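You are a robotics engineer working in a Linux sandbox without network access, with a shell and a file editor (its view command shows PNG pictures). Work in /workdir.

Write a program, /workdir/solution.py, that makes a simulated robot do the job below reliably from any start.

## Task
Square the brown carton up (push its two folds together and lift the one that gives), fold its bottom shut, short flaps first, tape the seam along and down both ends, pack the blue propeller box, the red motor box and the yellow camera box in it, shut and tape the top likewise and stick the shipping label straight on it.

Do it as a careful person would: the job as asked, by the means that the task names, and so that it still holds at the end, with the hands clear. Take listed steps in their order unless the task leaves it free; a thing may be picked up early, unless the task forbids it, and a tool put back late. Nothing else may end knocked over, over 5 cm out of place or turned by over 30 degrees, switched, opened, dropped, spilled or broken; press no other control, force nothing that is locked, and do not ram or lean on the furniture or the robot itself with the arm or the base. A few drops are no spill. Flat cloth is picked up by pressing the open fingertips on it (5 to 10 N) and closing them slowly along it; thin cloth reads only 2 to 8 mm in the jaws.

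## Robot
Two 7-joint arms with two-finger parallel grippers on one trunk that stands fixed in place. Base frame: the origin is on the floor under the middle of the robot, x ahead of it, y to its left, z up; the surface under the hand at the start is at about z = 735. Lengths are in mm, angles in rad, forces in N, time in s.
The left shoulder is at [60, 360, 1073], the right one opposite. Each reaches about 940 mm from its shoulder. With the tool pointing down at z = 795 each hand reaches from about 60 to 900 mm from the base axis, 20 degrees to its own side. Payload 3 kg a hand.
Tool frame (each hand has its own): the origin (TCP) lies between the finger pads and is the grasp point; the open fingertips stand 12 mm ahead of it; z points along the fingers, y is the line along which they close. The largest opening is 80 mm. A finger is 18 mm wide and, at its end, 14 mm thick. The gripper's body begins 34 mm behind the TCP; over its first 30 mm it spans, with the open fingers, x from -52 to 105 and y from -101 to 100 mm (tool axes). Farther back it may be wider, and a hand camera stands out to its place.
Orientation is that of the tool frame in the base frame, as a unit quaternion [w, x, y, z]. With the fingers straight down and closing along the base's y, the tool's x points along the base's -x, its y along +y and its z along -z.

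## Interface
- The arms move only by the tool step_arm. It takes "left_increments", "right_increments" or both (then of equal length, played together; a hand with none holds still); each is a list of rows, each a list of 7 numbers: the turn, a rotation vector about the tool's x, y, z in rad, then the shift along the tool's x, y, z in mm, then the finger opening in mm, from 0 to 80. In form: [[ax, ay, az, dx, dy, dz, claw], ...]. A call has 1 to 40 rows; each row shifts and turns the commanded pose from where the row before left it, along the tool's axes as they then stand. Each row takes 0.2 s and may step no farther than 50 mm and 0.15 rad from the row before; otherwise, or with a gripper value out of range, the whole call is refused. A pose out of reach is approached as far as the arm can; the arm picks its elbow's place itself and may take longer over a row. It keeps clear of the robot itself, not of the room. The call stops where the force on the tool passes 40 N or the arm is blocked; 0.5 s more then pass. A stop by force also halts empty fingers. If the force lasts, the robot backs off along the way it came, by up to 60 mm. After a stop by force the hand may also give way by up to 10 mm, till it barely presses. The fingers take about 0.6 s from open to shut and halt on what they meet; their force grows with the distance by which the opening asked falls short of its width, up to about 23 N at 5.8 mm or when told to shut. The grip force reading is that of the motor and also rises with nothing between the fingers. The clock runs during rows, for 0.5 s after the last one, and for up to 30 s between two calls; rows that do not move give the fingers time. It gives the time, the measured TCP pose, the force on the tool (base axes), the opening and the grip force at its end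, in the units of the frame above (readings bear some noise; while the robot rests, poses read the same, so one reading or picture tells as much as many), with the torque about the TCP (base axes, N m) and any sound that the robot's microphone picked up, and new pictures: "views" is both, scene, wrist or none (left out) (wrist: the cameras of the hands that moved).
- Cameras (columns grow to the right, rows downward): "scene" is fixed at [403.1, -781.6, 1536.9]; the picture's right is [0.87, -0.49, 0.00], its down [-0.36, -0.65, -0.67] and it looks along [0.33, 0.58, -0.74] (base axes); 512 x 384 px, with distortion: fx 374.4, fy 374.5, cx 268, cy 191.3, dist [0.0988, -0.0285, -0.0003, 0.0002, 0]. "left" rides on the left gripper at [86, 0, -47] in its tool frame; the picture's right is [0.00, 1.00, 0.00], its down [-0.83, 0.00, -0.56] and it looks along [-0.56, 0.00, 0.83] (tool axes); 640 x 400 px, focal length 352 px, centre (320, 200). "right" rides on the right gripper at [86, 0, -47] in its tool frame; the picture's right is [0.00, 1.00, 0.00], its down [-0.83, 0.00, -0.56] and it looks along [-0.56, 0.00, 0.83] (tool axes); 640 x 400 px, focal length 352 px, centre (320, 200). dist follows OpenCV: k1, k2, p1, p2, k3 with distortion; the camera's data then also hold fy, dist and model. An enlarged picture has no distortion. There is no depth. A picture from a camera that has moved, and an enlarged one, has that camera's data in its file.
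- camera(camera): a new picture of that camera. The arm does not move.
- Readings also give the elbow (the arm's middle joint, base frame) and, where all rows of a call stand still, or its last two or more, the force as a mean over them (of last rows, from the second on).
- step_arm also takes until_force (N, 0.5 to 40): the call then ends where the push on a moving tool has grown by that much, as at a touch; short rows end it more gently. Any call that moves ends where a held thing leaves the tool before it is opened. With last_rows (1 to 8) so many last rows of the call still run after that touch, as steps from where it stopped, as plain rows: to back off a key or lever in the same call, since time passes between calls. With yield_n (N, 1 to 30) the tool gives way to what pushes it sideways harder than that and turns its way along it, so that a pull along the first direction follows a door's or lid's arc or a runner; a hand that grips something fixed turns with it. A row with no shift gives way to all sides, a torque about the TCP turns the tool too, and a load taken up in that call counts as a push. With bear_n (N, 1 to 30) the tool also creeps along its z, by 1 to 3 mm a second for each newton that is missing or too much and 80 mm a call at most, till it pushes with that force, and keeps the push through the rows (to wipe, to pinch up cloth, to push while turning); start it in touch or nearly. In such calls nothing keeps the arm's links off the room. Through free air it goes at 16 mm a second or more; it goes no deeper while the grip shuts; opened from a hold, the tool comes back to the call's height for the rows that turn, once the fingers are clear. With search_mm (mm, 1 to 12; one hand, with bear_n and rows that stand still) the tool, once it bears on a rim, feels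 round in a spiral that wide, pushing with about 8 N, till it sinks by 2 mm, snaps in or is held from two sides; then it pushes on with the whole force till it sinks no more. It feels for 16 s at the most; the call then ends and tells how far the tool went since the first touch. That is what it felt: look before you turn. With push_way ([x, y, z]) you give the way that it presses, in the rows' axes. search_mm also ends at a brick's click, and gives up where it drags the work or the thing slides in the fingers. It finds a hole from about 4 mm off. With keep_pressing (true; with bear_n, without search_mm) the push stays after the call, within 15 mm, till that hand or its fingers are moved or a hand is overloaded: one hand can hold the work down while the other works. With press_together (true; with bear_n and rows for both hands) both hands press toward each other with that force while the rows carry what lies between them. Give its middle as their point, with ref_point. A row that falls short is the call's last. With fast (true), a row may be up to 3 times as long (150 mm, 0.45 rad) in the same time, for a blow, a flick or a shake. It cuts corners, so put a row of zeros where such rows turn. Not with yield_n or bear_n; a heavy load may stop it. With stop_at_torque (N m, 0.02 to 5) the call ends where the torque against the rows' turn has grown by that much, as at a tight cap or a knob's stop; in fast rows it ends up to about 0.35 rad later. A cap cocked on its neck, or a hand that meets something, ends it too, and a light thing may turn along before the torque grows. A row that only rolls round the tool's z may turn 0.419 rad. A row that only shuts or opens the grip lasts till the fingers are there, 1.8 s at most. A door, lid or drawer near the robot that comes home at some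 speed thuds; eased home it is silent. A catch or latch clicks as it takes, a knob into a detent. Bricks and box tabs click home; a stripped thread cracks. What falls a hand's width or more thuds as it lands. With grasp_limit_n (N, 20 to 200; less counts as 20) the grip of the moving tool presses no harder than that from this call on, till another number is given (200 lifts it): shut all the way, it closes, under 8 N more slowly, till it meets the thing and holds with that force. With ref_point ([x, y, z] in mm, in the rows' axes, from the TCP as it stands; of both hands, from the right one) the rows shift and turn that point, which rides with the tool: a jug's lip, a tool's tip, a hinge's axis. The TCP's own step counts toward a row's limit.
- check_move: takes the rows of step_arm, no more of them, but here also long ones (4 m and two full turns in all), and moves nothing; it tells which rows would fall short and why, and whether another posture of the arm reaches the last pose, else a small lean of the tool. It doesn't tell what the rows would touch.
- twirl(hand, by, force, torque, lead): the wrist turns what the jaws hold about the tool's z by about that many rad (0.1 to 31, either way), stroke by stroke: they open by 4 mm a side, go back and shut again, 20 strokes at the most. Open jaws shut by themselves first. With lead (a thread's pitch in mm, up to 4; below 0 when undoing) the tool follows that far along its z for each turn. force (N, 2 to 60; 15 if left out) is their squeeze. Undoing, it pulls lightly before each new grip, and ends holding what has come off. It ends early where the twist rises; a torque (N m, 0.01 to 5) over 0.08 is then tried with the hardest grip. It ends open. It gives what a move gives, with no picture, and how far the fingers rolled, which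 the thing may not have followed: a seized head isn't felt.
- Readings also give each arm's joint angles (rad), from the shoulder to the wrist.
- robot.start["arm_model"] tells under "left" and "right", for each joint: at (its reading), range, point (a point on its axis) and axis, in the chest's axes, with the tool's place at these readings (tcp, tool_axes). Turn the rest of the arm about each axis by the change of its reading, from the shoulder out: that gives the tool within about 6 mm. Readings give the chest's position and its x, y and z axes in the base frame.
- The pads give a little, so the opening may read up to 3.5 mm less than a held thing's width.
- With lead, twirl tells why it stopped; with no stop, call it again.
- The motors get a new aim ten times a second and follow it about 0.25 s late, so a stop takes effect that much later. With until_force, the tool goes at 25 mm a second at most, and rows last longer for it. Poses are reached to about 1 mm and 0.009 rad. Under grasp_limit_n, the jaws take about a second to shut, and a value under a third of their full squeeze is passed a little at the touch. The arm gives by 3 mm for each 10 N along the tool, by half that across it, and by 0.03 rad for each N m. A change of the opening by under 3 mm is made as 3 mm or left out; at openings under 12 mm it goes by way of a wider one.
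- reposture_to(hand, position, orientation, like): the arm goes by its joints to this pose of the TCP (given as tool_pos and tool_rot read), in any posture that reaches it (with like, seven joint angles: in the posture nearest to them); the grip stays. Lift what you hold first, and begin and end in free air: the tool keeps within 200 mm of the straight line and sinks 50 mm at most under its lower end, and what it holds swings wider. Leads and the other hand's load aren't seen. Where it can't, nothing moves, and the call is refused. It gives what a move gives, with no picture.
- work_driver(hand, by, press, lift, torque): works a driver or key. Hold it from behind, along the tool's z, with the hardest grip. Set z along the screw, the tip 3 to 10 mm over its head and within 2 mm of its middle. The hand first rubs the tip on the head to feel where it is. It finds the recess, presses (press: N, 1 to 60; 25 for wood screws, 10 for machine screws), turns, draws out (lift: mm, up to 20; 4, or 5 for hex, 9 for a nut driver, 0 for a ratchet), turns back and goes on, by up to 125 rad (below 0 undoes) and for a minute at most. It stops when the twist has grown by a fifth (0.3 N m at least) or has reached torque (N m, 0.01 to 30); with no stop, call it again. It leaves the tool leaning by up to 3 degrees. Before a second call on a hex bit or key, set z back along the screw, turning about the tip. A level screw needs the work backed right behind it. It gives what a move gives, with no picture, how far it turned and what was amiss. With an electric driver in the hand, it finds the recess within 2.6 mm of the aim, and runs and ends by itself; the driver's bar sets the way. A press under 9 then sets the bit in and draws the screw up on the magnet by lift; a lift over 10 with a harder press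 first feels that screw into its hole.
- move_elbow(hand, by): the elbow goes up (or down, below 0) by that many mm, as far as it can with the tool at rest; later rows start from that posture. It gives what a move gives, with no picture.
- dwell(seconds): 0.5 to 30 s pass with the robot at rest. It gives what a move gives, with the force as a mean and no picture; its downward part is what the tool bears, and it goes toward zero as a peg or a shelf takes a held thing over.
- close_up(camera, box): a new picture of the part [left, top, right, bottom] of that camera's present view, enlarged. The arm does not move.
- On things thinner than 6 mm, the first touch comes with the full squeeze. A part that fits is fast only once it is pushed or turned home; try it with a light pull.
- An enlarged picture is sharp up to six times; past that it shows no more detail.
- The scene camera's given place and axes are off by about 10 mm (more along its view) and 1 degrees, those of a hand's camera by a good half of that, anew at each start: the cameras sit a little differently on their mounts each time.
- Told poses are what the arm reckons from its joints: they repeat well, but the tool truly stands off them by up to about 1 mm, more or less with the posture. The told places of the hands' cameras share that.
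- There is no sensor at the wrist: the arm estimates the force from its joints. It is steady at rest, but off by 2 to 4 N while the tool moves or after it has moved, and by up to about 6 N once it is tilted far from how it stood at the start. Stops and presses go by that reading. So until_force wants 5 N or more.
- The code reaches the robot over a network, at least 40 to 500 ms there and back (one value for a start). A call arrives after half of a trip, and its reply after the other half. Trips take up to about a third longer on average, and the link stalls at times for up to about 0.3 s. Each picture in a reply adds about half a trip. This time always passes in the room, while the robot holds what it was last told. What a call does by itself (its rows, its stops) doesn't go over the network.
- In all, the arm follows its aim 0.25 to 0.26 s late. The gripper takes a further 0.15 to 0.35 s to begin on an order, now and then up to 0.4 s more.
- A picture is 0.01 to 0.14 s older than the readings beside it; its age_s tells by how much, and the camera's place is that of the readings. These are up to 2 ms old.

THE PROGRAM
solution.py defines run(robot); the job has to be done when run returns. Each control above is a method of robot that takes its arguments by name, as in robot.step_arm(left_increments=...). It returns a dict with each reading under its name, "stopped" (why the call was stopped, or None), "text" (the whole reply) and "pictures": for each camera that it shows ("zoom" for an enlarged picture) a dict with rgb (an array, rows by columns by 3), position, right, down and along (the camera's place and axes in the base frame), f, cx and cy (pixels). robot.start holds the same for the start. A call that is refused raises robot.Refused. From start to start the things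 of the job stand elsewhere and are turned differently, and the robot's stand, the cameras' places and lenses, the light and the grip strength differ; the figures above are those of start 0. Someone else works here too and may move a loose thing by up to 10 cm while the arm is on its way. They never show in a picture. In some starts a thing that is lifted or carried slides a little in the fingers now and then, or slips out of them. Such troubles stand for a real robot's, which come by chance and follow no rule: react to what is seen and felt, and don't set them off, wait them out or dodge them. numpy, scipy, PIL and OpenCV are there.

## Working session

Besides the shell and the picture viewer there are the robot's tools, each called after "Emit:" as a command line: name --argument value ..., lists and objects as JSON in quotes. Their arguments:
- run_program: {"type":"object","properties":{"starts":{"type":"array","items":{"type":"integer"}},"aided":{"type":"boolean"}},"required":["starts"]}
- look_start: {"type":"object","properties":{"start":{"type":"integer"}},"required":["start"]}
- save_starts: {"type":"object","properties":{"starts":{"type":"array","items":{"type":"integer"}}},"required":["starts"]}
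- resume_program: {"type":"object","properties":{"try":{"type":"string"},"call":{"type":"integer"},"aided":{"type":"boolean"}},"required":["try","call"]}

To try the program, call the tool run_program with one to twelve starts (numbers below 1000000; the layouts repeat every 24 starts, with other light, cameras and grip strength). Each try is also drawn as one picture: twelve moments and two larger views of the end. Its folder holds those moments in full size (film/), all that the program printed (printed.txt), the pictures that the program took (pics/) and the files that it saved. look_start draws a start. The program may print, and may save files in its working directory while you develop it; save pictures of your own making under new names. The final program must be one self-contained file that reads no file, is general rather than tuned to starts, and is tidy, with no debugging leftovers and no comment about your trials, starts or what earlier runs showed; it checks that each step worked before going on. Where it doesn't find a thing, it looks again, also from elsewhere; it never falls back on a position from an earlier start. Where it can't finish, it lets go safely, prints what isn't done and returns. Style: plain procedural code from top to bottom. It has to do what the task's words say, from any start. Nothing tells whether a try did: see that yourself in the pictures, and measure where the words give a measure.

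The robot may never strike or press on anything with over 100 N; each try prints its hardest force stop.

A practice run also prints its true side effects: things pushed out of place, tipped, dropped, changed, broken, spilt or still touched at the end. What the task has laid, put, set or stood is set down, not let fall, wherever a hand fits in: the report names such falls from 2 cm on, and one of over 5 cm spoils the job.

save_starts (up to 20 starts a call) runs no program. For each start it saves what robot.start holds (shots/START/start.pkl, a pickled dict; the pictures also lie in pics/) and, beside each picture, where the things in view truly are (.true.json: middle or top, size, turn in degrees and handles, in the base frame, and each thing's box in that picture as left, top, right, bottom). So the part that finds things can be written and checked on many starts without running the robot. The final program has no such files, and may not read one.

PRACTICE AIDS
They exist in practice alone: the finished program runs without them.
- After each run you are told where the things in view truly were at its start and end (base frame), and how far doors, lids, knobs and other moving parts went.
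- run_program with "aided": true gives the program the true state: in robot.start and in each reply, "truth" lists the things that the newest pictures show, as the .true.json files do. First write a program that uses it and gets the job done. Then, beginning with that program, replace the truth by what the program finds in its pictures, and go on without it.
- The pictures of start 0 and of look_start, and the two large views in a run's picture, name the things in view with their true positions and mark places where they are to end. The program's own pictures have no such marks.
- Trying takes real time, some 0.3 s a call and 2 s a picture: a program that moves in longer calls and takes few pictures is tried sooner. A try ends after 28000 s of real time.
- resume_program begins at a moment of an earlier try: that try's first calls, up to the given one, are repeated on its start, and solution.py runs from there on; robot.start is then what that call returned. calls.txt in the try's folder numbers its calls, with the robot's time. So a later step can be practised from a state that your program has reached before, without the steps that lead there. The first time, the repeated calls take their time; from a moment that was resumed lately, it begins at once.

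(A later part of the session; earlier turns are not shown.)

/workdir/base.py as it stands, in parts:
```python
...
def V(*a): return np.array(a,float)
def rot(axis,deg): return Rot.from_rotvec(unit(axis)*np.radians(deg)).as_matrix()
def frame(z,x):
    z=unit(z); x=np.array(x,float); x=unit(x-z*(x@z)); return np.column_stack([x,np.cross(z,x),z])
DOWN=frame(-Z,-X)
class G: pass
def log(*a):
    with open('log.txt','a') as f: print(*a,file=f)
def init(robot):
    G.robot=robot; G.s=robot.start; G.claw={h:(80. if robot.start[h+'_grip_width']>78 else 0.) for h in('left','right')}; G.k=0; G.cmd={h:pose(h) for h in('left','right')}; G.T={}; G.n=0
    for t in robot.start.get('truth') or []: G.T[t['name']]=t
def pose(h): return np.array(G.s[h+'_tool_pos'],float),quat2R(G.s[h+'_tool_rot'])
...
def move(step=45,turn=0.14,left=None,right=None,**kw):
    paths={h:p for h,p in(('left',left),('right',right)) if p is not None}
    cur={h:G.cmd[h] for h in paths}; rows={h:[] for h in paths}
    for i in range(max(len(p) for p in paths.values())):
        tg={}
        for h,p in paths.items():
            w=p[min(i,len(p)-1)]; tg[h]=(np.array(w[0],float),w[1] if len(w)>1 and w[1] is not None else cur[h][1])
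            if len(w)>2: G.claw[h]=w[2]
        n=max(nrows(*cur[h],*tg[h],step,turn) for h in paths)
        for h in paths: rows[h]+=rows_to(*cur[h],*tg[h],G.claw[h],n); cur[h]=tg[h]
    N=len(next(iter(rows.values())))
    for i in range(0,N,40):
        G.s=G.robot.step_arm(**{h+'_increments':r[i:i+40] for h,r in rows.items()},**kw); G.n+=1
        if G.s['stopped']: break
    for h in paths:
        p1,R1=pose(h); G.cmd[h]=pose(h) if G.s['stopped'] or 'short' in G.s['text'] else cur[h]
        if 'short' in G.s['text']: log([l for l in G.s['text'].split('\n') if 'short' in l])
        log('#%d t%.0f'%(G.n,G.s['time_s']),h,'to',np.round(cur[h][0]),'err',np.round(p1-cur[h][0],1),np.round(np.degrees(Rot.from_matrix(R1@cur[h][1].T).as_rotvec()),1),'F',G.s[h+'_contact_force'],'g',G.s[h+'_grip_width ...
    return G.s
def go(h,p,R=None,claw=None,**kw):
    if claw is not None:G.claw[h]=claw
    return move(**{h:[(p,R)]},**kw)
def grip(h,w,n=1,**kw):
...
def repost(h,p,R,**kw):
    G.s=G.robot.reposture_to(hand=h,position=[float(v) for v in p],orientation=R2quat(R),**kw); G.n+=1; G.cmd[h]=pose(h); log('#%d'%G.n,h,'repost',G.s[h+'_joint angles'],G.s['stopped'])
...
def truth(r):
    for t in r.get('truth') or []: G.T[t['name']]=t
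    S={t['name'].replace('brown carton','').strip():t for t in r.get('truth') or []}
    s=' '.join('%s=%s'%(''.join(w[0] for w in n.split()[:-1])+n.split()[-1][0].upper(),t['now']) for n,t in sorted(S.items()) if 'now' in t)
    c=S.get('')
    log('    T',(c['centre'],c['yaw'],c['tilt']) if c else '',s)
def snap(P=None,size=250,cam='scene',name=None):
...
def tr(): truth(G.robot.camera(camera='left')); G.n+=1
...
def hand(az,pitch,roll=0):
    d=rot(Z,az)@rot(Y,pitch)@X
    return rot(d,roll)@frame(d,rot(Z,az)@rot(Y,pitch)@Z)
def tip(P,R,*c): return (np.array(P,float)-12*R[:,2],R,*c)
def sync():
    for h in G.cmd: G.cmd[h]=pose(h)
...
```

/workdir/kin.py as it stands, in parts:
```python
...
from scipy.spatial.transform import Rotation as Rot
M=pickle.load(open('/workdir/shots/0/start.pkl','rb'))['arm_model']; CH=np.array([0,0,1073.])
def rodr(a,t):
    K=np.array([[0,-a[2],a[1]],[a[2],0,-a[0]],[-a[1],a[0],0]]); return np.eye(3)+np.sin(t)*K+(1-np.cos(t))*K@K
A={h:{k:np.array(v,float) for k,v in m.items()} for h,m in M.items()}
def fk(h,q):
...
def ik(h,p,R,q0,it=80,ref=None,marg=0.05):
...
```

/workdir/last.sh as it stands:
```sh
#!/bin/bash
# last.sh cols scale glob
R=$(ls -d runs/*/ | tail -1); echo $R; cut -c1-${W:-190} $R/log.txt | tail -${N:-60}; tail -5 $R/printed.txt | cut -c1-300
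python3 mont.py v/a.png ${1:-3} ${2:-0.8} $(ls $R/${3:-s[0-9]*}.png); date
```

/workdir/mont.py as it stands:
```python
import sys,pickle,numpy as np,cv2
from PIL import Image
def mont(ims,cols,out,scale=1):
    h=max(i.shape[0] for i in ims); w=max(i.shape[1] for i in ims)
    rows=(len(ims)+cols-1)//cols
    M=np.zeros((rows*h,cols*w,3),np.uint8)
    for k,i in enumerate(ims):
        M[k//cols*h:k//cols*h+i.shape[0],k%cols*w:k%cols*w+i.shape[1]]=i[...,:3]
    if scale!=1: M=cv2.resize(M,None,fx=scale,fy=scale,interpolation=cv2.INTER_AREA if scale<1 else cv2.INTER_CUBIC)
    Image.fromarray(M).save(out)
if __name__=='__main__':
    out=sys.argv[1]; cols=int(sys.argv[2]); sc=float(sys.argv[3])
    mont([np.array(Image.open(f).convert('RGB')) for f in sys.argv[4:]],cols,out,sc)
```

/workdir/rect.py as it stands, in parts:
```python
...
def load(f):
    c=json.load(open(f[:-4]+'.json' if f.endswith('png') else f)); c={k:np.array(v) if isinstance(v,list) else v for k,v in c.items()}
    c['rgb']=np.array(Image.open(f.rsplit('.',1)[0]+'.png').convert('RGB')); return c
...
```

```bash
cd /workdir && N=90 W=150 ./last.sh 3 1;  tail -2 runs/020_start8/calls.txt
```

```text
runs/020_start8/
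[2.0, -2.2, -1.7] [0.3, 0.9, 1.3]
#2 t75 left to [622.  47. 825.] err [-0.5  4.  -0.2] [ 0.1 -0.1  0.4] F [0.9, 3.8, -1.8] g 60.3 0.0 
#2 t75 right to [ 632. -215.  825.] err [-0.1 -3.4 -0. ] [-0.1 -0.  -0. ] F [0.9, -7.4, 1.4] g 60.1 0.0 
    T ([630.0, -81.0, 768.0], -84.0, 13) bbF=-1.2 btF=0.0 bW=105.5 fbF=-10.7 ftF=0.7 lbF=40.3 ltF=0.0 lW=74.5 rbF=-0.0 rW=74.5
#4 t76 left to [623.  42. 825.] err [-0.3  1.8  0.6] [-0.1 -0.1  0.4] F [0.3, 1.8, -2.4] g 60.3 0.0 
#4 t76 right to [ 631. -210.  825.] err [ 0.3 -1.1  0.1] [ 0.  -0.  -0.1] F [-1.0, -3.9, 1.6] g 60.1 0.0 
    T ([634.0, -81.0, 785.0], -82.0, 22) bbF=-1.2 btF=0.0 bW=115.7 fbF=-11.8 ftF=1.0 lbF=28.8 ltF=0.0 lW=64.3 rbF=-0.0 rW=64.3
#6 t77 left to [623.  42. 835.] err [-0.8  1.2 -0.7] [-0.1 -0.1  0.4] F [1.1, -0.4, -3.3] g 60.3 0.1 
#6 t77 right to [ 631. -210.  835.] err [-0.5 -1.2  0.2] [ 0.  -0.  -0.1] F [0.1, -3.6, -1.6] g 60.1 0.1 
    T ([634.0, -81.0, 786.0], -82.0, 22) bbF=-1.2 btF=0.0 bW=116.0 ftF=1.0 lbF=28.6 ltF=0.0 lW=64.0 rbF=-0.0 rW=64.0
#8 t78 left to [623.  42. 845.] err [-1.2  1.3  0.5] [-0.2 -0.1  0.4] F [-0.3, 0.6, -4.1] g 60.3 0.0 
#8 t78 right to [ 631. -210.  845.] err [-0.  -0.8  0.9] [ 0.  -0.  -0.1] F [0.4, -2.2, -1.8] g 60.1 0.0 
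    T  bbF=-1.2 btF=0.0 bW=116.3 lbF=28.5 ltF=0.0 lW=63.7 rbF=-0.0 rW=63.7
#10 t80 left to [623.  42. 865.] err [-1.   0.9  0.1] [-0.1 -0.1  0.2] F [-0.8, -1.4, -2.6] g 60.3 0.2 
#10 t80 right to [ 631. -210.  865.] err [ 0.2 -0.7  0.9] [-0.1 -0.1  0.1] F [-1.4, -1.2, -0.9] g 60.1 0.0 
    T  bbF=-1.2 btF=0.0 bW=117.1 lbF=28.3 ltF=0.0 lW=62.9 rbF=-0.0 rW=62.9
#12 t82 left to [623.  42. 885.] err [-1.6  0.6  0.2] [-0.1 -0.   0.2] F [0.3, -0.4, -2.8] g 60.3 0.0 
#12 t82 right to [ 631. -210.  885.] err [-0.4 -0.3  0.1] [-0.1 -0.1  0.1] F [0.6, -2.1, -1.3] g 60.1 0.1 
    T  bbF=-1.2 btF=0.0 bW=117.2 lbF=28.0 ltF=0.0 lW=62.8 rbF=-0.0 rW=62.8
#14 t84 left to [623.  42. 911.] err [-1.3  0.7  0.5] [-0.1 -0.   0.2] F [-0.8, 0.7, -3.3] g 60.3 0.1 
#14 t84 right to [ 631. -210.  911.] err [-1.  -0.5  0.8] [-0.1 -0.1  0.1] F [-0.3, -3.9, -0.8] g 60.1 0.1 
    T  bbF=-1.2 btF=0.0 bW=117.0 lbF=27.7 ltF=0.0 lW=63.0 rbF=-0.0 rtF=-0.0 rW=63.0
[-0.5, -0.4, -2.9] [-0.4, -3.5, -0.7]
#17 t88 left to [623.  42. 911.] err [-1.3  0.4  0.3] [-0.1  0.2 -0.2] F [-0.7, 0.0, 1.2] g 60.3 0.0 
#17 t88 right to [ 632. -210.  911.] err [-0.9 -0.8  0.6] [ 0.1  0.2 -0. ] F [0.0, -1.5, -0.2] g 60.1 0.0 
    T  bbF=-1.2 btF=0.0 bW=117.2 lbF=27.1 ltF=0.0 lW=62.8 rbF=-0.0 rtF=-0.0 rW=62.8
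#19 t89 left to [623.  42. 911.] err [-1.7  0.8  0.3] [-0.1  0.2 -0. ] F [0.6, -1.0, -0.4] g 60.3 0.1 
#19 t89 right to [ 632. -210.  911.] err [-0.7 -0.7  0.8] [-0.2  0.4 -0.1] F [-0.9, -1.7, -0.2] g 60.1 0.1 
    T  bbF=-1.2 btF=0.0 bW=117.5 lbF=27.0 ltF=0.0 lW=62.5 rbF=-0.0 rW=62.5
#21 t90 left to [624.  42. 911.] err [-1.3  0.7  0.5] [-0.1  0.3  0.2] F [-1.3, 0.5, 0.2] g 60.3 0.4 
#21 t90 right to [ 632. -210.  911.] err [-1.2 -0.9  0.7] [-0.3  0.1  0.1] F [0.0, -3.1, 0.2] g 60.1 0.1 
    T  bbF=-1.2 btF=0.0 bW=118.0 lbF=26.9 ltF=0.0 lW=62.0 rbF=-0.0 rW=62.0
#23 t92 left to [624.  42. 911.] err [-1.9  0.8  0. ] [-0.1  0.2  0.2] F [-1.0, -0.2, 0.8] g 60.3 0.0 
#23 t92 right to [ 633. -210.  911.] err [-0.9 -0.5  0. ] [-0.2  0.3 -0.1] F [0.0, -2.5, 0.1] g 60.1 0.0 
    T  bbF=-1.1 btF=0.0 bW=119.5 lbF=24.2 ltF=0.0 lW=60.5 rbF=-0.0 rW=60.5
#25 t93 left to [624.  42. 911.] err [-0.9  1.9  0.2] [0.1 0.4 0.3] F [-2.6, 2.9, 1.2] g 60.2 0.1 
#25 t93 right to [ 633. -210.  911.] err [-0.7 -1.8  1.2] [-0.2 -0.1 -0. ] F [-1.0, -4.7, -1.5] g 60.1 0.1 
    T  bbF=-1.1 btF=0.0 bW=120.6 lbF=24.1 ltF=0.0 lW=59.4 rbF=-0.0 rW=59.4
#27 t94 left to [625.  42. 911.] err [0.9 5.4 1.7] [ 0.5 -0.3  0.9] F [-0.1, 7.8, 2.6] g 60.2 0.1 
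#27 t94 right to [ 633. -210.  911.] err [-0.2 -6.1  2.4] [ 0.  -0.8  0.5] F [-2.8, -12.1, 1.5] g 59.9 0.1 
    T  bbF=-1.1 btF=0.0 bW=119.0 lbF=23.6 ltF=-0.1 lW=61.0 rbF=-0.0 rW=61.0
   snap s01
    T ([615.0, -42.0, 770.0], -94.0, 14) bbF=-1.1 btF=0.0 bW=119.0 fbF=-10.3 lbF=23.6 ltF=-0.1 lW=61.1 rbF=-0.0 rW=61.0
#31 t97 left to [625.  40. 874.] err [ 3.8 13.2  1. ] [ 1.  -0.   1.4] F [2.0, 20.8, 4.9] g 60.2 0.1 
#31 t97 right to [ 633. -212.  874.] err [  1.3 -10.9   0.9] [ 0.6 -0.6  0.6] F [-1.8, -22.1, 1.3] g 60.1 0.0 
    T ([616.0, -65.0, 750.0], -93.0, 6) bbF=-1.1 btF=0.0 bW=103.5 fbF=-3.6 lbF=23.6 ltF=-1.9 lW=76.5 rbF=-0.0 rW=76.5
#33 t99 left to [623.  71. 874.] err [-1.6  0.4 -0.4] [-0.3  0.2  0. ] F [-1.7, -3.0, -1.6] g 60.3 0.0 
#33 t99 right to [ 634. -243.  874.] err [-1.1 -0.5 -0. ] [0.2 0.2 0. ] F [0.3, 1.5, 0.0] g 60.1 0.0 
    T ([617.0, -35.0, 739.0], -92.0, 2) bbF=-0.9 btF=-0.0 bW=113.0 fbF=-6.8 lbF=21.4 ltF=-1.2 lW=67.0 rbF=-0.0 rW=67.0
#35 t101 left to [ 620.  131. 1004.] err [-2.5  0.4 -0.2] [0.  0.3 0. ] F [-0.9, 0.2, -1.3] g 60.3 0.0 
#35 t101 right to [ 636. -303. 1004.] err [-0.8 -0.4  1. ] [-0.2  0.2  0.1] F [-0.1, 0.2, 0.0] g 60.1 0.1 
    T ([617.0, -35.0, 739.0], -92.0, 2) bbF=-0.9 btF=-0.0 bW=113.0 fbF=-6.8 lbF=21.4 ltF=-1.2 lW=67.0 rbF=-0.0 rW=67.0
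   snap s02
    T ([617.0, -35.0, 739.0], -92.0, 2) bbF=-0.9 btF=-0.0 bW=113.0 fbF=-6.8 lbF=21.4 ltF=-1.2 lW=67.0 rbF=-0.0 rW=67.0
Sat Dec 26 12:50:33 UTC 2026
107 101.1 s camera
108 101.2 s close_up
```

View /workdir/v/a.png

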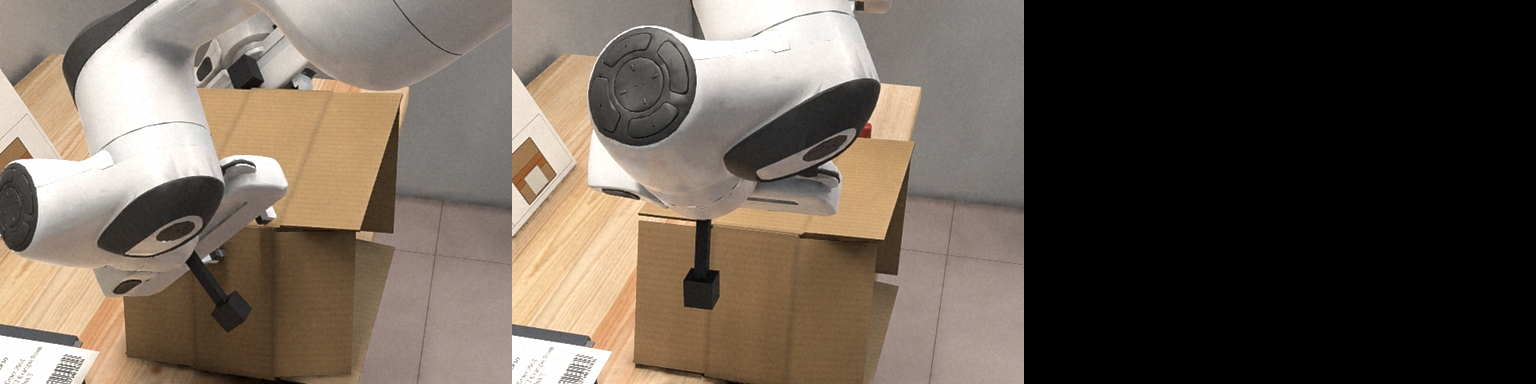

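```bash
cd /workdir
cat base.py > solution.py && cat >> solution.py <<'E'
def run(robot):
    init(robot); G.claw={'left':0,'right':80}
    move(left=[(V(470,150,950),frame(-Z,-Y)),(V(470,100,950),DOWN),(V(440,50,900),hand(0,45)),(V(440,30,800),hand(0,0))],right=[(V(629,-150,960),DOWN),(V(629,-96,935),)]); sync(); log(G.s['left_joint angles'])
    go('right',V(629,-96,915),DOWN,step=3); tr()
    go('right',V(629,-75,915),step=4); tr()
    c=G.T['brown carton']; Rc=rot(Z,c['yaw']+90); O=V(*c['centre'][:2],792); R=Rc@hand(0,0)
    def P(phi,s=1,r=55):
        f=np.radians(phi); return tip(O+Rc@(V(-47,s*118,0)+r*V(-np.cos(f),-s*np.sin(f),0)+(2+14*abs(np.cos(f)))*V(-np.sin(f),s*np.cos(f),0)),R)
    def back(w,d): return (w[0]-Rc@V(d,0,0),w[1])
    for top in (90,135):
        move(left=[back(P(40),60),P(35)],step=15); tr()
        for phi in range(45,top+1,15):
            move(left=[P(phi)],step=8); tr()
        snap([600,-80,800],200)
        move(left=[back(P(top),40),back(P(top),120)],step=8); tr()
    for k in range(4):
        p,R=G.cmd['right']; go('right',p+V(0,-2,5),step=3); tr()
    snap([600,-80,800],200); snap(cam='left')
E
```

```text
(no output)
```

Emit:
resume_program --try "runs/018_start8" --call 68 --aided true

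```text
start 8: the program ran to its end; ended at 95 s after 51 calls; force stops 0; side effects: none; picture: runs/021_start8/film.png
truly, at the start (base frame, mm): brown carton middle [705.0, -70.0, 737.0], turned -90.0 degrees; blue propeller box middle [747.0, 333.0, 750.0], turned 92.0 degrees; brown carton inside top [660.0, -70.0, 823.0], turned -90.0 degrees; red motor box middle [651.0, 280.0, 752.0], turned -178.0 degrees; yellow camera box middle [554.0, 326.0, 752.0], turned -17.0 degrees; shipping label middle [805.0, 185.0, 810.0], turned -90.0 degrees; brown carton back bottom flap middle [611.0, -240.0, 747.0], turned to 0.0 degrees (shut 90.0, open 0.0); brown carton back wall middle [705.0, -240.0, 747.0], turned to 178.0 degrees (shut 90.0, open 0.0); brown carton front bottom flap middle [611.0, -70.0, 737.0], turned to 0.0 degrees (shut 90.0, open 0.0); brown carton left bottom flap middle [615.0, -35.0, 744.0], turned to 0.0 degrees (shut 90.0, open 0.0); brown carton left wall middle [705.0, -35.0, 744.0], turned to 2.0 degrees (shut 90.0, open 0.0); brown carton back top flap middle [799.0, -240.0, 747.0], turned to 0.0 degrees (shut 90.0, open 0.0); brown carton front top flap middle [799.0, -70.0, 737.0], turned to 0.0 degrees (shut 90.0, open 0.0); brown carton left top flap middle [795.0, -35.0, 744.0], turned to 0.0 degrees (shut 90.0, open 0.0); red tape gun middle [719.0, -488.0, 764.0], turned 5.0 degrees
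truly, at the end (base frame, mm): brown carton middle [629.0, -75.0, 738.0], turned -88.0 degrees; blue propeller box middle [747.0, 333.0, 750.0], turned 92.0 degrees; red motor box middle [651.0, 280.0, 752.0], turned -178.0 degrees; yellow camera box middle [554.0, 326.0, 752.0], turned -17.0 degrees; shipping label middle [805.0, 185.0, 810.0], turned -90.0 degrees; brown carton back wall middle [633.0, -93.0, 910.0], turned to 96.1 degrees (shut 90.0, open 0.0); brown carton left bottom flap middle [548.0, 7.0, 823.0], turned to 40.7 degrees (shut 90.0, open 0.0); brown carton back bottom flap middle [539.0, -96.0, 913.0], turned to -1.1 degrees (shut 90.0, open 0.0); brown carton back top flap middle [726.0, -90.0, 909.0], turned to 0.0 degrees (shut 90.0, open 0.0); brown carton left wall middle [627.0, 38.0, 824.0], turned to 83.9 degrees (shut 90.0, open 0.0); brown carton front bottom flap middle [535.0, -78.0, 737.0], turned to -2.4 degrees (shut 90.0, open 0.0); brown carton right wall middle [635.0, -206.0, 824.0], turned to 83.9 degrees (shut 90.0, open 0.0); brown carton right bottom flap middle [545.0, -209.0, 825.0], turned to -0.0 degrees (shut 90.0, open 0.0); brown carton left top flap middle [717.0, 41.0, 823.0], turned to 0.0 degrees (shut 90.0, open 0.0); brown carton right top flap middle [725.0, -203.0, 822.0], turned to -0.0 degrees (shut 90.0, open 0.0); brown carton front top flap middle [723.0, -72.0, 737.0], turned to 1.0 degrees (shut 90.0, open 0.0)
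truly, parts that move: brown carton back bottom flap turns from 90 (shut) to 0 (open) degrees: 0 at the start, -1.2 to 0 on the way, -1.1 at the end; brown carton back wall turns from 90 (shut) to 0 (open) degrees: 178 at the start, 88.4 to 178 on the way, 96.1 at the end; brown carton front bottom flap turns from 90 (shut) to 0 (open) degrees: 0 at the start, -2.4 to 0 on the way, -2.4 at the end; brown carton left bottom flap turns from 90 (shut) to 0 (open) degrees: 0 at the start, 0 to 42.5 on the way, 40.7 at the end; brown carton left wall turns from 90 (shut) to 0 (open) degrees: 2 at the start, 2 to 91.6 on the way, 83.9 at the end; brown carton back top flap turns from 90 (shut) to 0 (open) degrees: 0 at the start, 0 to 0 on the way, 0 at the end; brown carton front top flap turns from 90 (shut) to 0 (open) degrees: 0 at the start, 0 to 1 on the way, 1 at the end; brown carton left top flap turns from 90 (shut) to 0 (open) degrees: 0 at the start, 0 to 0 on the way, 0 at the end
```

```bash
cd /workdir && N=90 W=150 ./last.sh 2 1;  tail -2 runs/021_start8/calls.txt
```

```text
runs/021_start8/
['left hand out of reach, approached as far as the arm can: row 9 (row 9: joint 5, 7 at its end (1 is at the shoulder); short by 19.0 mm and 0.14 rad)
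#2 t71 left to [440.  30. 800.] err [-0.2  9.7 51.1] [ 0.7 22.8  0.1] F [1.0, -0.8, -1.5] g 0.0 33.9 
['left hand out of reach, approached as far as the arm can: row 9 (row 9: joint 5, 7 at its end (1 is at the shoulder); short by 19.0 mm and 0.14 rad)
#2 t71 right to [629. -96. 935.] err [ 0.  -0.4 -0.5] [ 0.   0.2 -0.1] F [-0.6, 0.9, 1.0] g 79.9 0.0 
[2.302, 1.457, -1.105, 2.192, 2.878, -0.101, 2.049]
#3 t73 right to [629. -96. 915.] err [0.5 0.5 9.4] [ 0.  -0.3 -0.1] F [-6.0, -3.1, 18.3] g 79.9 0.1 
    T ([627.0, -78.0, 737.0], -88.0, 1) bbF=-1.2 btF=0.0 bW=95.9 fbF=-2.1 lbF=39.7 ltF=0.0 lW=84.1 rbF=-0.0 rtF=-0.0 rW=84.1
#5 t75 right to [629. -75. 915.] err [-0.2  1.7  9.8] [ 0.  -0.3 -0.2] F [-6.9, -2.9, 19.8] g 79.9 0.1 
    T ([627.0, -77.0, 737.0], -88.0, 1) bbF=-1.2 btF=0.0 bW=88.5 fbF=-1.4 lbF=39.7 ltF=0.0 lW=91.5 rbF=-0.0 rtF=-0.0 rW=91.5
['left hand out of reach, approached as far as the arm can: row 1 (row 1: joint 5, 7 at its end (1 is at the shoulder); short by 13.0 mm and 0.07 rad)
#7 t76 left to [512.  17. 792.] err [-71.2  21.2  59.7] [ 0.4 22.9 -2. ] F [0.9, 0.0, -2.3] g 0.0 33.6 
    T ([627.0, -77.0, 737.0], -88.0, 1) bbF=-1.2 btF=0.0 bW=88.5 fbF=-1.4 lbF=39.7 ltF=0.0 lW=91.5 rbF=-0.0 rtF=-0.0 rW=91.5
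['left hand out of reach, approached as far as the arm can: row 1 (row 1: joint 5, 7 at its end (1 is at the shoulder); short by 5.0 mm and 0.017 rad)
#9 t76 left to [518.   7. 792.] err [-74.3  29.9  58.3] [ 0.3 22.3 -1.4] F [-0.3, 0.0, -2.6] g 0.0 33.9 
    T ([627.0, -77.0, 737.0], -88.0, 1) bbF=-1.2 btF=0.0 bW=88.4 fbF=-1.4 lbF=39.7 ltF=0.0 lW=91.6 rbF=-0.0 rtF=-0.0 rW=91.6
['left hand out of reach, approached as far as the arm can: row 2 (row 2: joint 5, 7 at its end (1 is at the shoulder); short by 8.0 mm and 0.035 rad)
#11 t77 left to [530.  -5. 792.] err [-80.4  38.4  56.4] [ 1.1 21.5 -1.3] F [0.4, 0.6, -1.4] g 0.0 33.9 
    T ([628.0, -77.0, 737.0], -88.0, 1) bbF=-1.2 btF=0.0 bW=88.4 fbF=-1.2 lbF=39.7 ltF=0.0 lW=91.6 rbF=-0.0 rtF=-0.0 rW=91.6
['left hand out of reach, approached as far as the arm can: row 2 (row 2: joint 5, 7 at its end (1 is at the shoulder); short by 8.0 mm and 0.035 rad)
#13 t78 left to [546. -13. 792.] err [-89.6  43.   55.3] [ 1.6 20.6 -1.2] F [0.4, -0.3, -2.7] g 0.0 34.2 
    T ([628.0, -77.0, 737.0], -88.0, 0) bbF=-1.2 btF=0.0 bW=88.4 fbF=-1.0 lbF=39.7 ltF=0.0 lW=91.6 rbF=-0.0 rtF=-0.0 rW=91.6
['left hand out of reach, approached as far as the arm can: row 2 (row 2: joint 5, 7 at its end (1 is at the shoulder); short by 8.0 mm and 0.035 rad)
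#15 t80 left to [564. -16. 792.] err [-101.    41.7   54.2] [ 1.6 20.1 -0.7] F [-0.4, -3.4, -2.1] g 0.0 33.9 
    T ([628.0, -77.0, 737.0], -88.0, 0) bbF=-1.2 btF=0.0 bW=88.4 fbF=-0.9 lbF=39.7 ltF=0.0 lW=91.6 rbF=-0.0 rtF=-0.0 rW=91.6
   snap s01
    T ([628.0, -77.0, 737.0], -88.0, 0) bbF=-1.2 btF=0.0 bW=88.4 fbF=-0.9 lbF=39.7 ltF=0.0 lW=91.6 rbF=-0.0 rtF=-0.0 rW=91.6
['left hand out of reach, approached as far as the arm can: row 1 (row 1: joint 5, 7 at its end (1 is at the shoulder); short by 4.0 mm and 0.017 rad)
#19 t81 left to [444. -20. 792.] err [22.3 43.9 52.7] [ 2.3 19.8 -0.6] F [0.7, -1.9, 0.0] g 0.0 33.8 
    T ([628.0, -77.0, 737.0], -88.0, 0) bbF=-1.2 btF=0.0 bW=88.4 fbF=-0.7 lbF=39.7 ltF=0.0 lW=91.6 rbF=-0.0 rtF=-0.0 rW=91.6
['left hand out of reach, approached as far as the arm can: row 1 (row 1: joint 5, 7 at its end (1 is at the shoulder); short by 13.0 mm and 0.087 rad
#21 t82 left to [512.  17. 792.] err [-46.    6.1  52.1] [ 2.4 19.3 -0.4] F [1.9, -1.5, -0.5] g 0.0 34.2 
    T ([628.0, -77.0, 737.0], -88.0, 0) bbF=-1.2 btF=0.0 bW=88.4 fbF=-0.6 lbF=39.7 ltF=0.0 lW=91.6 rbF=-0.0 rtF=-0.0 rW=91.6
['left hand out of reach, approached as far as the arm can: row 1 (row 1: joint 5, 7 at its end (1 is at the shoulder); short by 5.0 mm and 0.035 rad)
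#23 t83 left to [518.   7. 792.] err [-49.4  14.   51.2] [ 3.  18.8 -0.4] F [2.1, -1.2, -1.2] g 0.0 34.2 
    T ([629.0, -77.0, 737.0], -88.0, 0) bbF=-1.2 btF=0.0 bW=88.4 fbF=-0.5 lbF=39.7 ltF=0.0 lW=91.6 rbF=-0.0 rtF=-0.0 rW=91.6
['left hand out of reach, approached as far as the arm can: row 1 (row 1: joint 5, 7 at its end (1 is at the shoulder); short by 5.0 mm and 0.017 rad)
#25 t84 left to [530.  -5. 792.] err [-59.8  24.7  50.5] [ 2.9 18.9 -0.4] F [1.5, -1.3, -0.6] g 0.0 34.2 
    T ([629.0, -77.0, 737.0], -88.0, 0) bbF=-1.2 btF=0.0 bW=88.4 fbF=-0.4 lbF=39.7 ltF=0.0 lW=91.6 rbF=-0.0 rtF=-0.0 rW=91.6
['left hand out of reach, approached as far as the arm can: row 1 (row 1: joint 5, 7 at its end (1 is at the shoulder); short by 4.0 mm and 0.017 rad)
#27 t85 left to [546. -13. 792.] err [-71.8  31.   50. ] [ 3.  18.3  0.1] F [0.7, -2.6, -0.6] g 0.0 33.9 
    T ([629.0, -77.0, 737.0], -88.0, 0) bbF=-1.2 btF=0.0 bW=88.4 fbF=-0.3 lbF=39.7 ltF=0.0 lW=91.6 rbF=-0.0 rtF=-0.0 rW=91.6
['left hand out of reach, approached as far as the arm can: row 2 (row 2: joint 5, 7 at its end (1 is at the shoulder); short by 8.0 mm and 0.035 rad)
#29 t86 left to [564. -16. 792.] err [-83.1  30.   48.2] [ 3.5 17.6  0.2] F [1.5, -3.1, -1.8] g 0.0 34.0 
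    T ([629.0, -77.0, 737.0], -88.0, 0) bbF=-1.2 btF=0.0 bW=88.4 fbF=-0.1 lbF=39.7 ltF=0.0 lW=91.6 rbF=-0.0 rtF=-0.0 rW=91.6
['left hand out of reach, approached as far as the arm can: row 2 (row 2: joint 5, 7 at its end (1 is at the shoulder); short by 8.0 mm and 0.035 rad)
#31 t87 left to [575. -15. 792.] err [-86.1  26.5  46.7] [ 3.6 17.   0.3] F [0.2, -1.7, -2.1] g 0.0 33.2 
    T ([629.0, -77.0, 737.0], -88.0, 0) bbF=-1.2 btF=0.0 bW=88.5 fbF=-0.0 lbF=39.7 ltF=0.0 lW=91.6 rbF=-0.0 rtF=-0.0 rW=91.6
['left hand out of reach, approached as far as the arm can: row 2 (row 2: joint 5, 7 at its end (1 is at the shoulder); short by 8.0 mm and 0.035 rad)
#33 t88 left to [585. -13. 792.] err [-89.8  20.1  45.2] [ 4.3 16.3  0.8] F [0.6, -2.4, 0.4] g 0.0 33.3 
    T ([629.0, -77.0, 737.0], -88.0, 0) bbF=-1.2 btF=0.0 bW=88.5 fbF=-0.0 lbF=39.7 ltF=0.0 lW=91.5 rbF=-0.0 rtF=-0.0 rW=91.5
['left hand out of reach, approached as far as the arm can: row 2 (row 2: joint 5, 7 at its end (1 is at the shoulder); short by 8.0 mm and 0.035 rad)
#35 t89 left to [596.  -7. 792.] err [-92.5  13.6  43.4] [ 4.3 15.7  0.9] F [0.3, -1.7, 0.4] g 0.0 33.9 
    T ([630.0, -77.0, 737.0], -88.0, 0) bbF=-1.2 btF=0.0 bW=88.5 fbF=-0.0 lbF=40.3 ltF=0.0 lW=91.5 rbF=-0.0 rtF=-0.0 rW=91.5
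   snap s02
    T ([630.0, -77.0, 737.0], -88.0, 0) bbF=-1.2 btF=0.0 bW=88.5 fbF=-0.0 lbF=40.3 ltF=0.0 lW=91.5 rbF=-0.0 rtF=-0.0 rW=91.5
['left hand out of reach, approached as far as the arm can: row 1 (row 1: joint 5, 7 at its end (1 is at the shoulder); short by 5.0 mm and 0.035 rad)
#39 t90 left to [476. -12. 792.] err [29.6 15.7 42.4] [ 4.4 15.2  0.9] F [-0.9, -1.5, -1.4] g 0.0 33.8 
    T ([630.0, -77.0, 737.0], -88.0, 0) bbF=-1.2 btF=0.0 bW=88.5 fbF=-0.0 lbF=42.5 ltF=0.0 lW=91.5 rbF=-0.0 rtF=-0.0 rW=91.5
#41 t91 right to [629. -77. 920.] err [0.3 1.1 4.4] [ 0.  -0.5 -0.1] F [-0.8, 0.1, 9.4] g 79.9 0.0 
    T ([630.0, -77.0, 737.0], -88.0, 0) bbF=-1.2 btF=0.0 bW=89.5 fbF=-0.0 lbF=41.7 ltF=0.0 lW=90.6 rbF=-0.0 rtF=-0.0 rW=90.6
#43 t92 right to [629. -79. 925.] err [-0.4  0.1 -0.2] [ 0.1 -0.2 -0.1] F [0.2, 1.5, 0.0] g 79.9 0.0 
    T ([629.0, -75.0, 737.0], -88.0, 1) bbF=-1.1 btF=0.0 bW=95.4 fbF=-1.7 lbF=40.7 ltF=0.0 lW=84.6 rbF=-0.0 rtF=-0.0 rW=84.6
#45 t94 right to [629. -81. 930.] err [-0.3  0.6  0. ] [ 0.1 -0.3 -0.2] F [-2.4, 1.8, -0.8] g 79.9 0.2 
    T ([629.0, -75.0, 738.0], -88.0, 1) bbF=-1.1 btF=0.0 bW=96.1 fbF=-2.4 lbF=40.7 ltF=0.0 lW=83.9 rbF=-0.0 rtF=-0.0 rW=83.9
#47 t95 right to [629. -83. 935.] err [ 0.3  0.3 -0.6] [ 0.1 -0.2 -0.2] F [-1.3, 0.7, -1.5] g 79.9 0.1 
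    T ([629.0, -75.0, 738.0], -88.0, 1) bbF=-1.1 btF=0.0 bW=96.1 fbF=-2.4 lbF=40.7 ltF=0.0 lW=83.9 rbF=-0.0 rtF=-0.0 rW=83.9
   snap s03
    T ([629.0, -75.0, 738.0], -88.0, 1) bbF=-1.1 btF=0.0 bW=96.1 fbF=-2.4 ftF=1.0 lbF=40.7 ltF=0.0 lW=83.9 rbF=-0.0 rtF=-0.0 rW=83.9
   snap s04
    T ([629.0, -75.0, 738.0], -88.0, 1) bbF=-1.1 btF=0.0 bW=96.1 fbF=-2.4 ftF=1.0 lbF=40.7 ltF=0.0 lW=83.9 rbF=-0.0 rtF=-0.0 rW=83.9
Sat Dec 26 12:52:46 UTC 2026
118 94.9 s close_up
119 95.2 s camera
```

View /workdir/v/a.png

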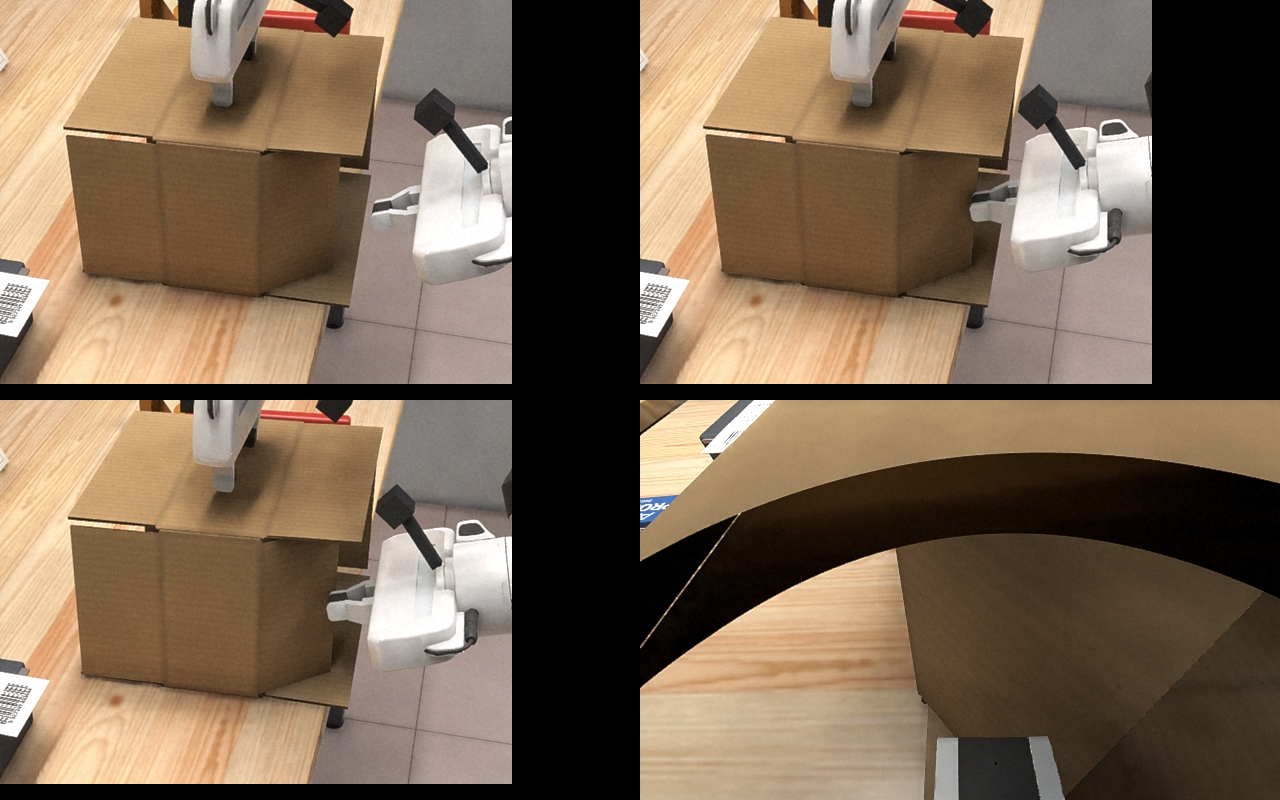

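```bash
cd /workdir && python3 - <<'E'
s=open('base.py').read()
s=s.replace("""        if 'short' in G.s['text']: log([l for l in G.s['text'].split('\\n') if 'short' in l])
""","")
s=s.replace("""    return G.s
def go(""","""    if 'short' in G.s['text']:
        log([l for l in G.s['text'].split('\\n') if 'short' in l],[G.s[h+'_joint angles'] for h in paths]); snap(); raise SystemExit
    if G.s['stopped'] and 'until_force' not in kw and G.strict: snap(); raise SystemExit
    return G.s
def go(""")
s=s.replace("class G: pass","class G: strict=True")
s=s.replace("""        log('#%d t%.0f'%(G.n,G.s['time_s']),h,'to',np.round(cur[h][0]),'err',np.round(p1-cur[h][0],1),np.round(np.degrees(Rot.from_matrix(R1@cur[h][1].T).as_rotvec()),1),'F',G.s[h+'_contact_force'],'g',G.s[h+'_grip_width'],G.s[h+'_grip_force'],(G.s['stopped'] or '')[:100].replace('the force on the tool',''))""",
"""        log('#%d'%G.n,h[0],I(cur[h][0]),'e',I(p1-cur[h][0]),'F',I(G.s[h+'_contact_force']),'g%.0f'%G.s[h+'_grip_width'],(G.s['stopped'] or '')[:70].replace('the force on the tool',''))""")
s=s.replace("""    s=' '.join('%s=%s'%(''.join(w[0] for w in n.split()[:-1])+n.split()[-1][0].upper(),t['now']) for n,t in sorted(S.items()) if 'now' in t)""",
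"""    s=' '.join('%s=%.0f'%(''.join(w[0] for w in n.split()[:-1])+n.split()[-1][0].upper(),t['now']) for n,t in sorted(S.items()) if 'now' in t and abs(t['now'])>1.5 and n not in('back wall','right wall'))""")
s=s.replace("(c['centre'],c['yaw'],c['tilt']) if c","I([*c['centre'],c['yaw'],c['tilt']]) if c")
s+='''
def I(v): return '('+','.join('%d'%round(float(x)) for x in v)+')'
'''
s+=open('kin.py').read().replace("M=pickle.load(open('/workdir/shots/0/start.pkl','rb'))['arm_model']; ","").replace("A={h:{k:np.array(v,float) for k,v in m.items()} for h,m in M.items()}","AM={}").replace("A[h]","AM[h]")
s=s.replace("    for t in robot.start.get('truth')","    AM.update({h:{k:np.array(v,float) for k,v in m.items()} for h,m in ARM.items()})\n    for t in robot.start.get('truth')")
import pickle
s+='ARM=%r\n'%pickle.load(open('shots/0/start.pkl','rb'))['arm_model']
s+='''def post(h,p,R,q0):
    q,e=ik(h,np.array(p,float),R,q0,marg=.2); log('   like',np.round(q,2),round(e,3)); repost(h,p,R,like=[float(v) for v in q])
'''
open('base.py','w').write(s)
E
cat base.py > solution.py && cat >> solution.py <<'E'
def run(robot):
    init(robot); G.claw={'left':0,'right':80}
    move(left=[(V(470,150,950),frame(-Z,-Y))],right=[(V(629,-150,960),DOWN),(V(629,-96,935),)]); sync()
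    post('left',V(450,0,850),hand(0,0),[.9,.8,0,2.1,-2.3,1.4,-.2])
    go('right',V(629,-96,915),DOWN,step=3)
    go('right',V(629,-77,915),step=4); tr()
    c=G.T['brown carton']; Rc=rot(Z,c['yaw']+90); O=V(*c['centre'][:2],792); R=Rc@hand(0,0)
    go('left',V(450,0,792),R)
    def P(phi,s=1,r=55):
        f=np.radians(phi); return tip(O+Rc@(V(-47,s*118,0)+r*V(-np.cos(f),-s*np.sin(f),0)+(2+14*abs(np.cos(f)))*V(-np.sin(f),s*np.cos(f),0)),R)
    def back(w,d): return (w[0]-Rc@V(d,0,0),w[1])
    for top in (90,135):
        move(left=[back(P(40),60),P(35)],step=15); tr()
        for phi in range(45,top+1,15):
            move(left=[P(phi)],step=8); tr()
        snap([600,-80,800],200)
        move(left=[back(P(top),40),back(P(top),110)],step=8); tr(); log(G.s['left_joint angles'])
    for k in range(3):
        p,R=G.cmd['right']; go('right',p+V(0,-2,5),step=3); tr()
    snap([600,-80,800],200); snap(cam='left')
E
```

```text
(no output)
```

Emit:
resume_program --try "runs/018_start8" --call 68 --aided true

```text
start 8: the program ran to its end; ended at 99 s after 49 calls; force stops 0; side effects: none; picture: runs/022_start8/film.png
truly, at the start (base frame, mm): brown carton middle [705.0, -70.0, 737.0], turned -90.0 degrees; blue propeller box middle [747.0, 333.0, 750.0], turned 92.0 degrees; brown carton inside top [660.0, -70.0, 823.0], turned -90.0 degrees; red motor box middle [651.0, 280.0, 752.0], turned -178.0 degrees; yellow camera box middle [554.0, 326.0, 752.0], turned -17.0 degrees; shipping label middle [805.0, 185.0, 810.0], turned -90.0 degrees; brown carton back bottom flap middle [611.0, -240.0, 747.0], turned to 0.0 degrees (shut 90.0, open 0.0); brown carton back wall middle [705.0, -240.0, 747.0], turned to 178.0 degrees (shut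 90.0, open 0.0); brown carton front bottom flap middle [611.0, -70.0, 737.0], turned to 0.0 degrees (shut 90.0, open 0.0); brown carton left bottom flap middle [615.0, -35.0, 744.0], turned to 0.0 degrees (shut 90.0, open 0.0); brown carton left wall middle [705.0, -35.0, 744.0], turned to 2.0 degrees (shut 90.0, open 0.0); brown carton back top flap middle [799.0, -240.0, 747.0], turned to 0.0 degrees (shut 90.0, open 0.0); brown carton front top flap middle [799.0, -70.0, 737.0], turned to 0.0 degrees (shut 90.0, open 0.0); brown carton left top flap middle [795.0, -35.0, 744.0], turned to 0.0 degrees (shut 90.0, open 0.0); red tape gun middle [719.0, -488.0, 764.0], turned 5.0 degrees
truly, at the end (base frame, mm): brown carton middle [631.0, -77.0, 737.0], turned -88.0 degrees; blue propeller box middle [747.0, 333.0, 750.0], turned 92.0 degrees; brown carton inside top [586.0, -78.0, 824.0], turned -88.0 degrees; red motor box middle [651.0, 280.0, 752.0], turned -178.0 degrees; yellow camera box middle [554.0, 326.0, 752.0], turned -17.0 degrees; shipping label middle [805.0, 185.0, 810.0], turned -90.0 degrees; brown carton back wall middle [631.0, -84.0, 910.0], turned to 92.6 degrees (shut 90.0, open 0.0); brown carton left bottom flap middle [563.0, 1.0, 822.0], turned to 63.2 degrees (shut 90.0, open 0.0); brown carton back bottom flap middle [538.0, -87.0, 911.0], turned to -1.1 degrees (shut 90.0, open 0.0); brown carton back top flap middle [725.0, -81.0, 910.0], turned to 0.0 degrees (shut 90.0, open 0.0); brown carton front bottom flap middle [537.0, -79.0, 737.0], turned to -0.1 degrees (shut 90.0, open 0.0); brown carton left wall middle [628.0, 41.0, 824.0], turned to 87.4 degrees (shut 90.0, open 0.0); brown carton right wall middle [635.0, -202.0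, 824.0], turned to 87.4 degrees (shut 90.0, open 0.0); brown carton right bottom flap middle [545.0, -205.0, 823.0], turned to -0.0 degrees (shut 90.0, open 0.0); brown carton right top flap middle [725.0, -200.0, 823.0], turned to -0.0 degrees (shut 90.0, open 0.0); brown carton left top flap middle [718.0, 44.0, 824.0], turned to 0.0 degrees (shut 90.0, open 0.0)
truly, parts that move: brown carton back bottom flap turns from 90 (shut) to 0 (open) degrees: 0 at the start, -1.2 to 0 on the way, -1.1 at the end; brown carton back wall turns from 90 (shut) to 0 (open) degrees: 178 at the start, 89.1 to 178 on the way, 92.6 at the end; brown carton front bottom flap turns from 90 (shut) to 0 (open) degrees: 0 at the start, -2.3 to 0.2 on the way, -0.1 at the end; brown carton left bottom flap turns from 90 (shut) to 0 (open) degrees: 0 at the start, 0 to 123.3 on the way, 63.2 at the end; brown carton left wall turns from 90 (shut) to 0 (open) degrees: 2 at the start, 2 to 90.9 on the way, 87.4 at the end; brown carton back top flap turns from 90 (shut) to 0 (open) degrees: 0 at the start, 0 to 0 on the way, 0 at the end; brown carton front top flap turns from 90 (shut) to 0 (open) degrees: 0 at the start, 0 to 1.1 on the way, 1.1 at the end; brown carton left top flap turns from 90 (shut) to 0 (open) degrees: 0 at the start, 0 to 0 on the way, 0 at the end
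```

```bash
cd /workdir && N=90 W=250 ./last.sh 2 1;  tail -2 runs/022_start8/calls.txt
```

```text
runs/022_start8/
#1 l (470,150,950) e (0,-1,0) F (-1,-1,-2) g0 
#1 r (629,-96,935) e (0,0,0) F (0,-2,0) g80 
   like [ 0.98  0.56  0.1   2.4  -2.08  1.52 -0.19] 0.0
#2 left repost [0.981, 0.559, 0.098, 2.396, -2.077, 1.525, -0.19] None
#3 r (629,-96,915) e (1,0,9) F (-7,-4,20) g80 
#4 r (629,-77,915) e (0,2,10) F (-8,-3,21) g80 
    T (627,-77,737,-88,1) fbF=-2 lbF=40 lW=91
#6 l (450,0,792) e (0,1,0) F (1,-2,-3) g0 
#7 l (512,17,792) e (0,0,0) F (0,-2,-4) g0 
    T (628,-77,737,-88,1) fbF=-2 lbF=40 lW=91
#9 l (518,7,792) e (0,1,0) F (2,-1,-1) g0 
    T (628,-77,737,-88,1) lbF=45 lW=91
#11 l (530,-5,792) e (0,1,0) F (1,-1,-2) g0 
    T (628,-77,737,-88,1) lbF=59 lW=91
#13 l (546,-13,792) e (-1,2,0) F (-2,0,-4) g0 
    T (629,-78,737,-88,1) lbF=73 lW=91
#15 l (564,-16,792) e (-1,0,0) F (0,1,-3) g0 
    T (631,-78,737,-88,0) lbF=86 lW=91
   snap s01
    T (631,-78,737,-88,0) lbF=86 lW=91
#19 l (454,-20,792) e (-1,1,1) F (2,-2,0) g0 
    T (631,-78,737,-88,0) lbF=44 lW=91
[1.007, 0.759, 0.096, 2.238, -2.037, 1.564, -0.159]
#21 l (512,17,792) e (-1,1,0) F (0,-2,-2) g0 
    T (631,-78,737,-88,0) lbF=44 lW=91
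#23 l (518,7,792) e (-1,1,0) F (0,-2,-3) g0 
    T (631,-78,737,-88,0) lbF=44 lW=91
#25 l (530,-5,792) e (-1,2,0) F (0,-1,-3) g0 
    T (631,-78,737,-88,0) lbF=57 lW=91
#27 l (546,-13,792) e (-1,2,0) F (-1,1,-2) g0 
    T (631,-78,737,-88,0) lbF=71 lW=91
#29 l (564,-16,792) e (-1,1,0) F (-2,-3,0) g0 
    T (631,-78,737,-88,0) lbF=85 lW=91
#31 l (575,-15,792) e (-2,0,0) F (-4,-4,-1) g0 
    T (632,-78,737,-88,0) lbF=94 lW=91
#33 l (585,-13,792) e (-2,-1,0) F (-4,-5,-2) g0 
    T (632,-78,737,-88,0) lbF=108 lW=91
#35 l (596,-7,792) e (-2,0,0) F (-4,-5,-3) g0 
    T (632,-78,737,-88,0) lbF=123 lW=91
   snap s02
    T (632,-78,737,-88,0) lbF=123 lW=91
#39 l (486,-11,792) e (-1,1,0) F (2,-3,-2) g0 
    T (632,-78,737,-88,0) lbF=63 lW=90
[0.967, 0.766, 0.059, 2.211, -2.098, 1.524, -0.161]
#41 r (629,-79,920) e (3,0,4) F (1,-1,9) g80 
    T (632,-78,737,-88,0) lbF=63 lW=90
#43 r (629,-81,925) e (0,0,-1) F (1,0,1) g80 
    T (631,-77,737,-88,0) lbF=63 lW=87
#45 r (629,-83,930) e (1,0,-1) F (-1,0,-1) g80 
    T (631,-77,737,-88,0) lbF=63 lW=87
   snap s03
    T (631,-77,737,-88,0) lbF=63 lW=87
   snap s04
    T (631,-77,737,-88,0) lbF=63 lW=87
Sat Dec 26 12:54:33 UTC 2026
116 98.3 s close_up
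117 98.5 s camera
```

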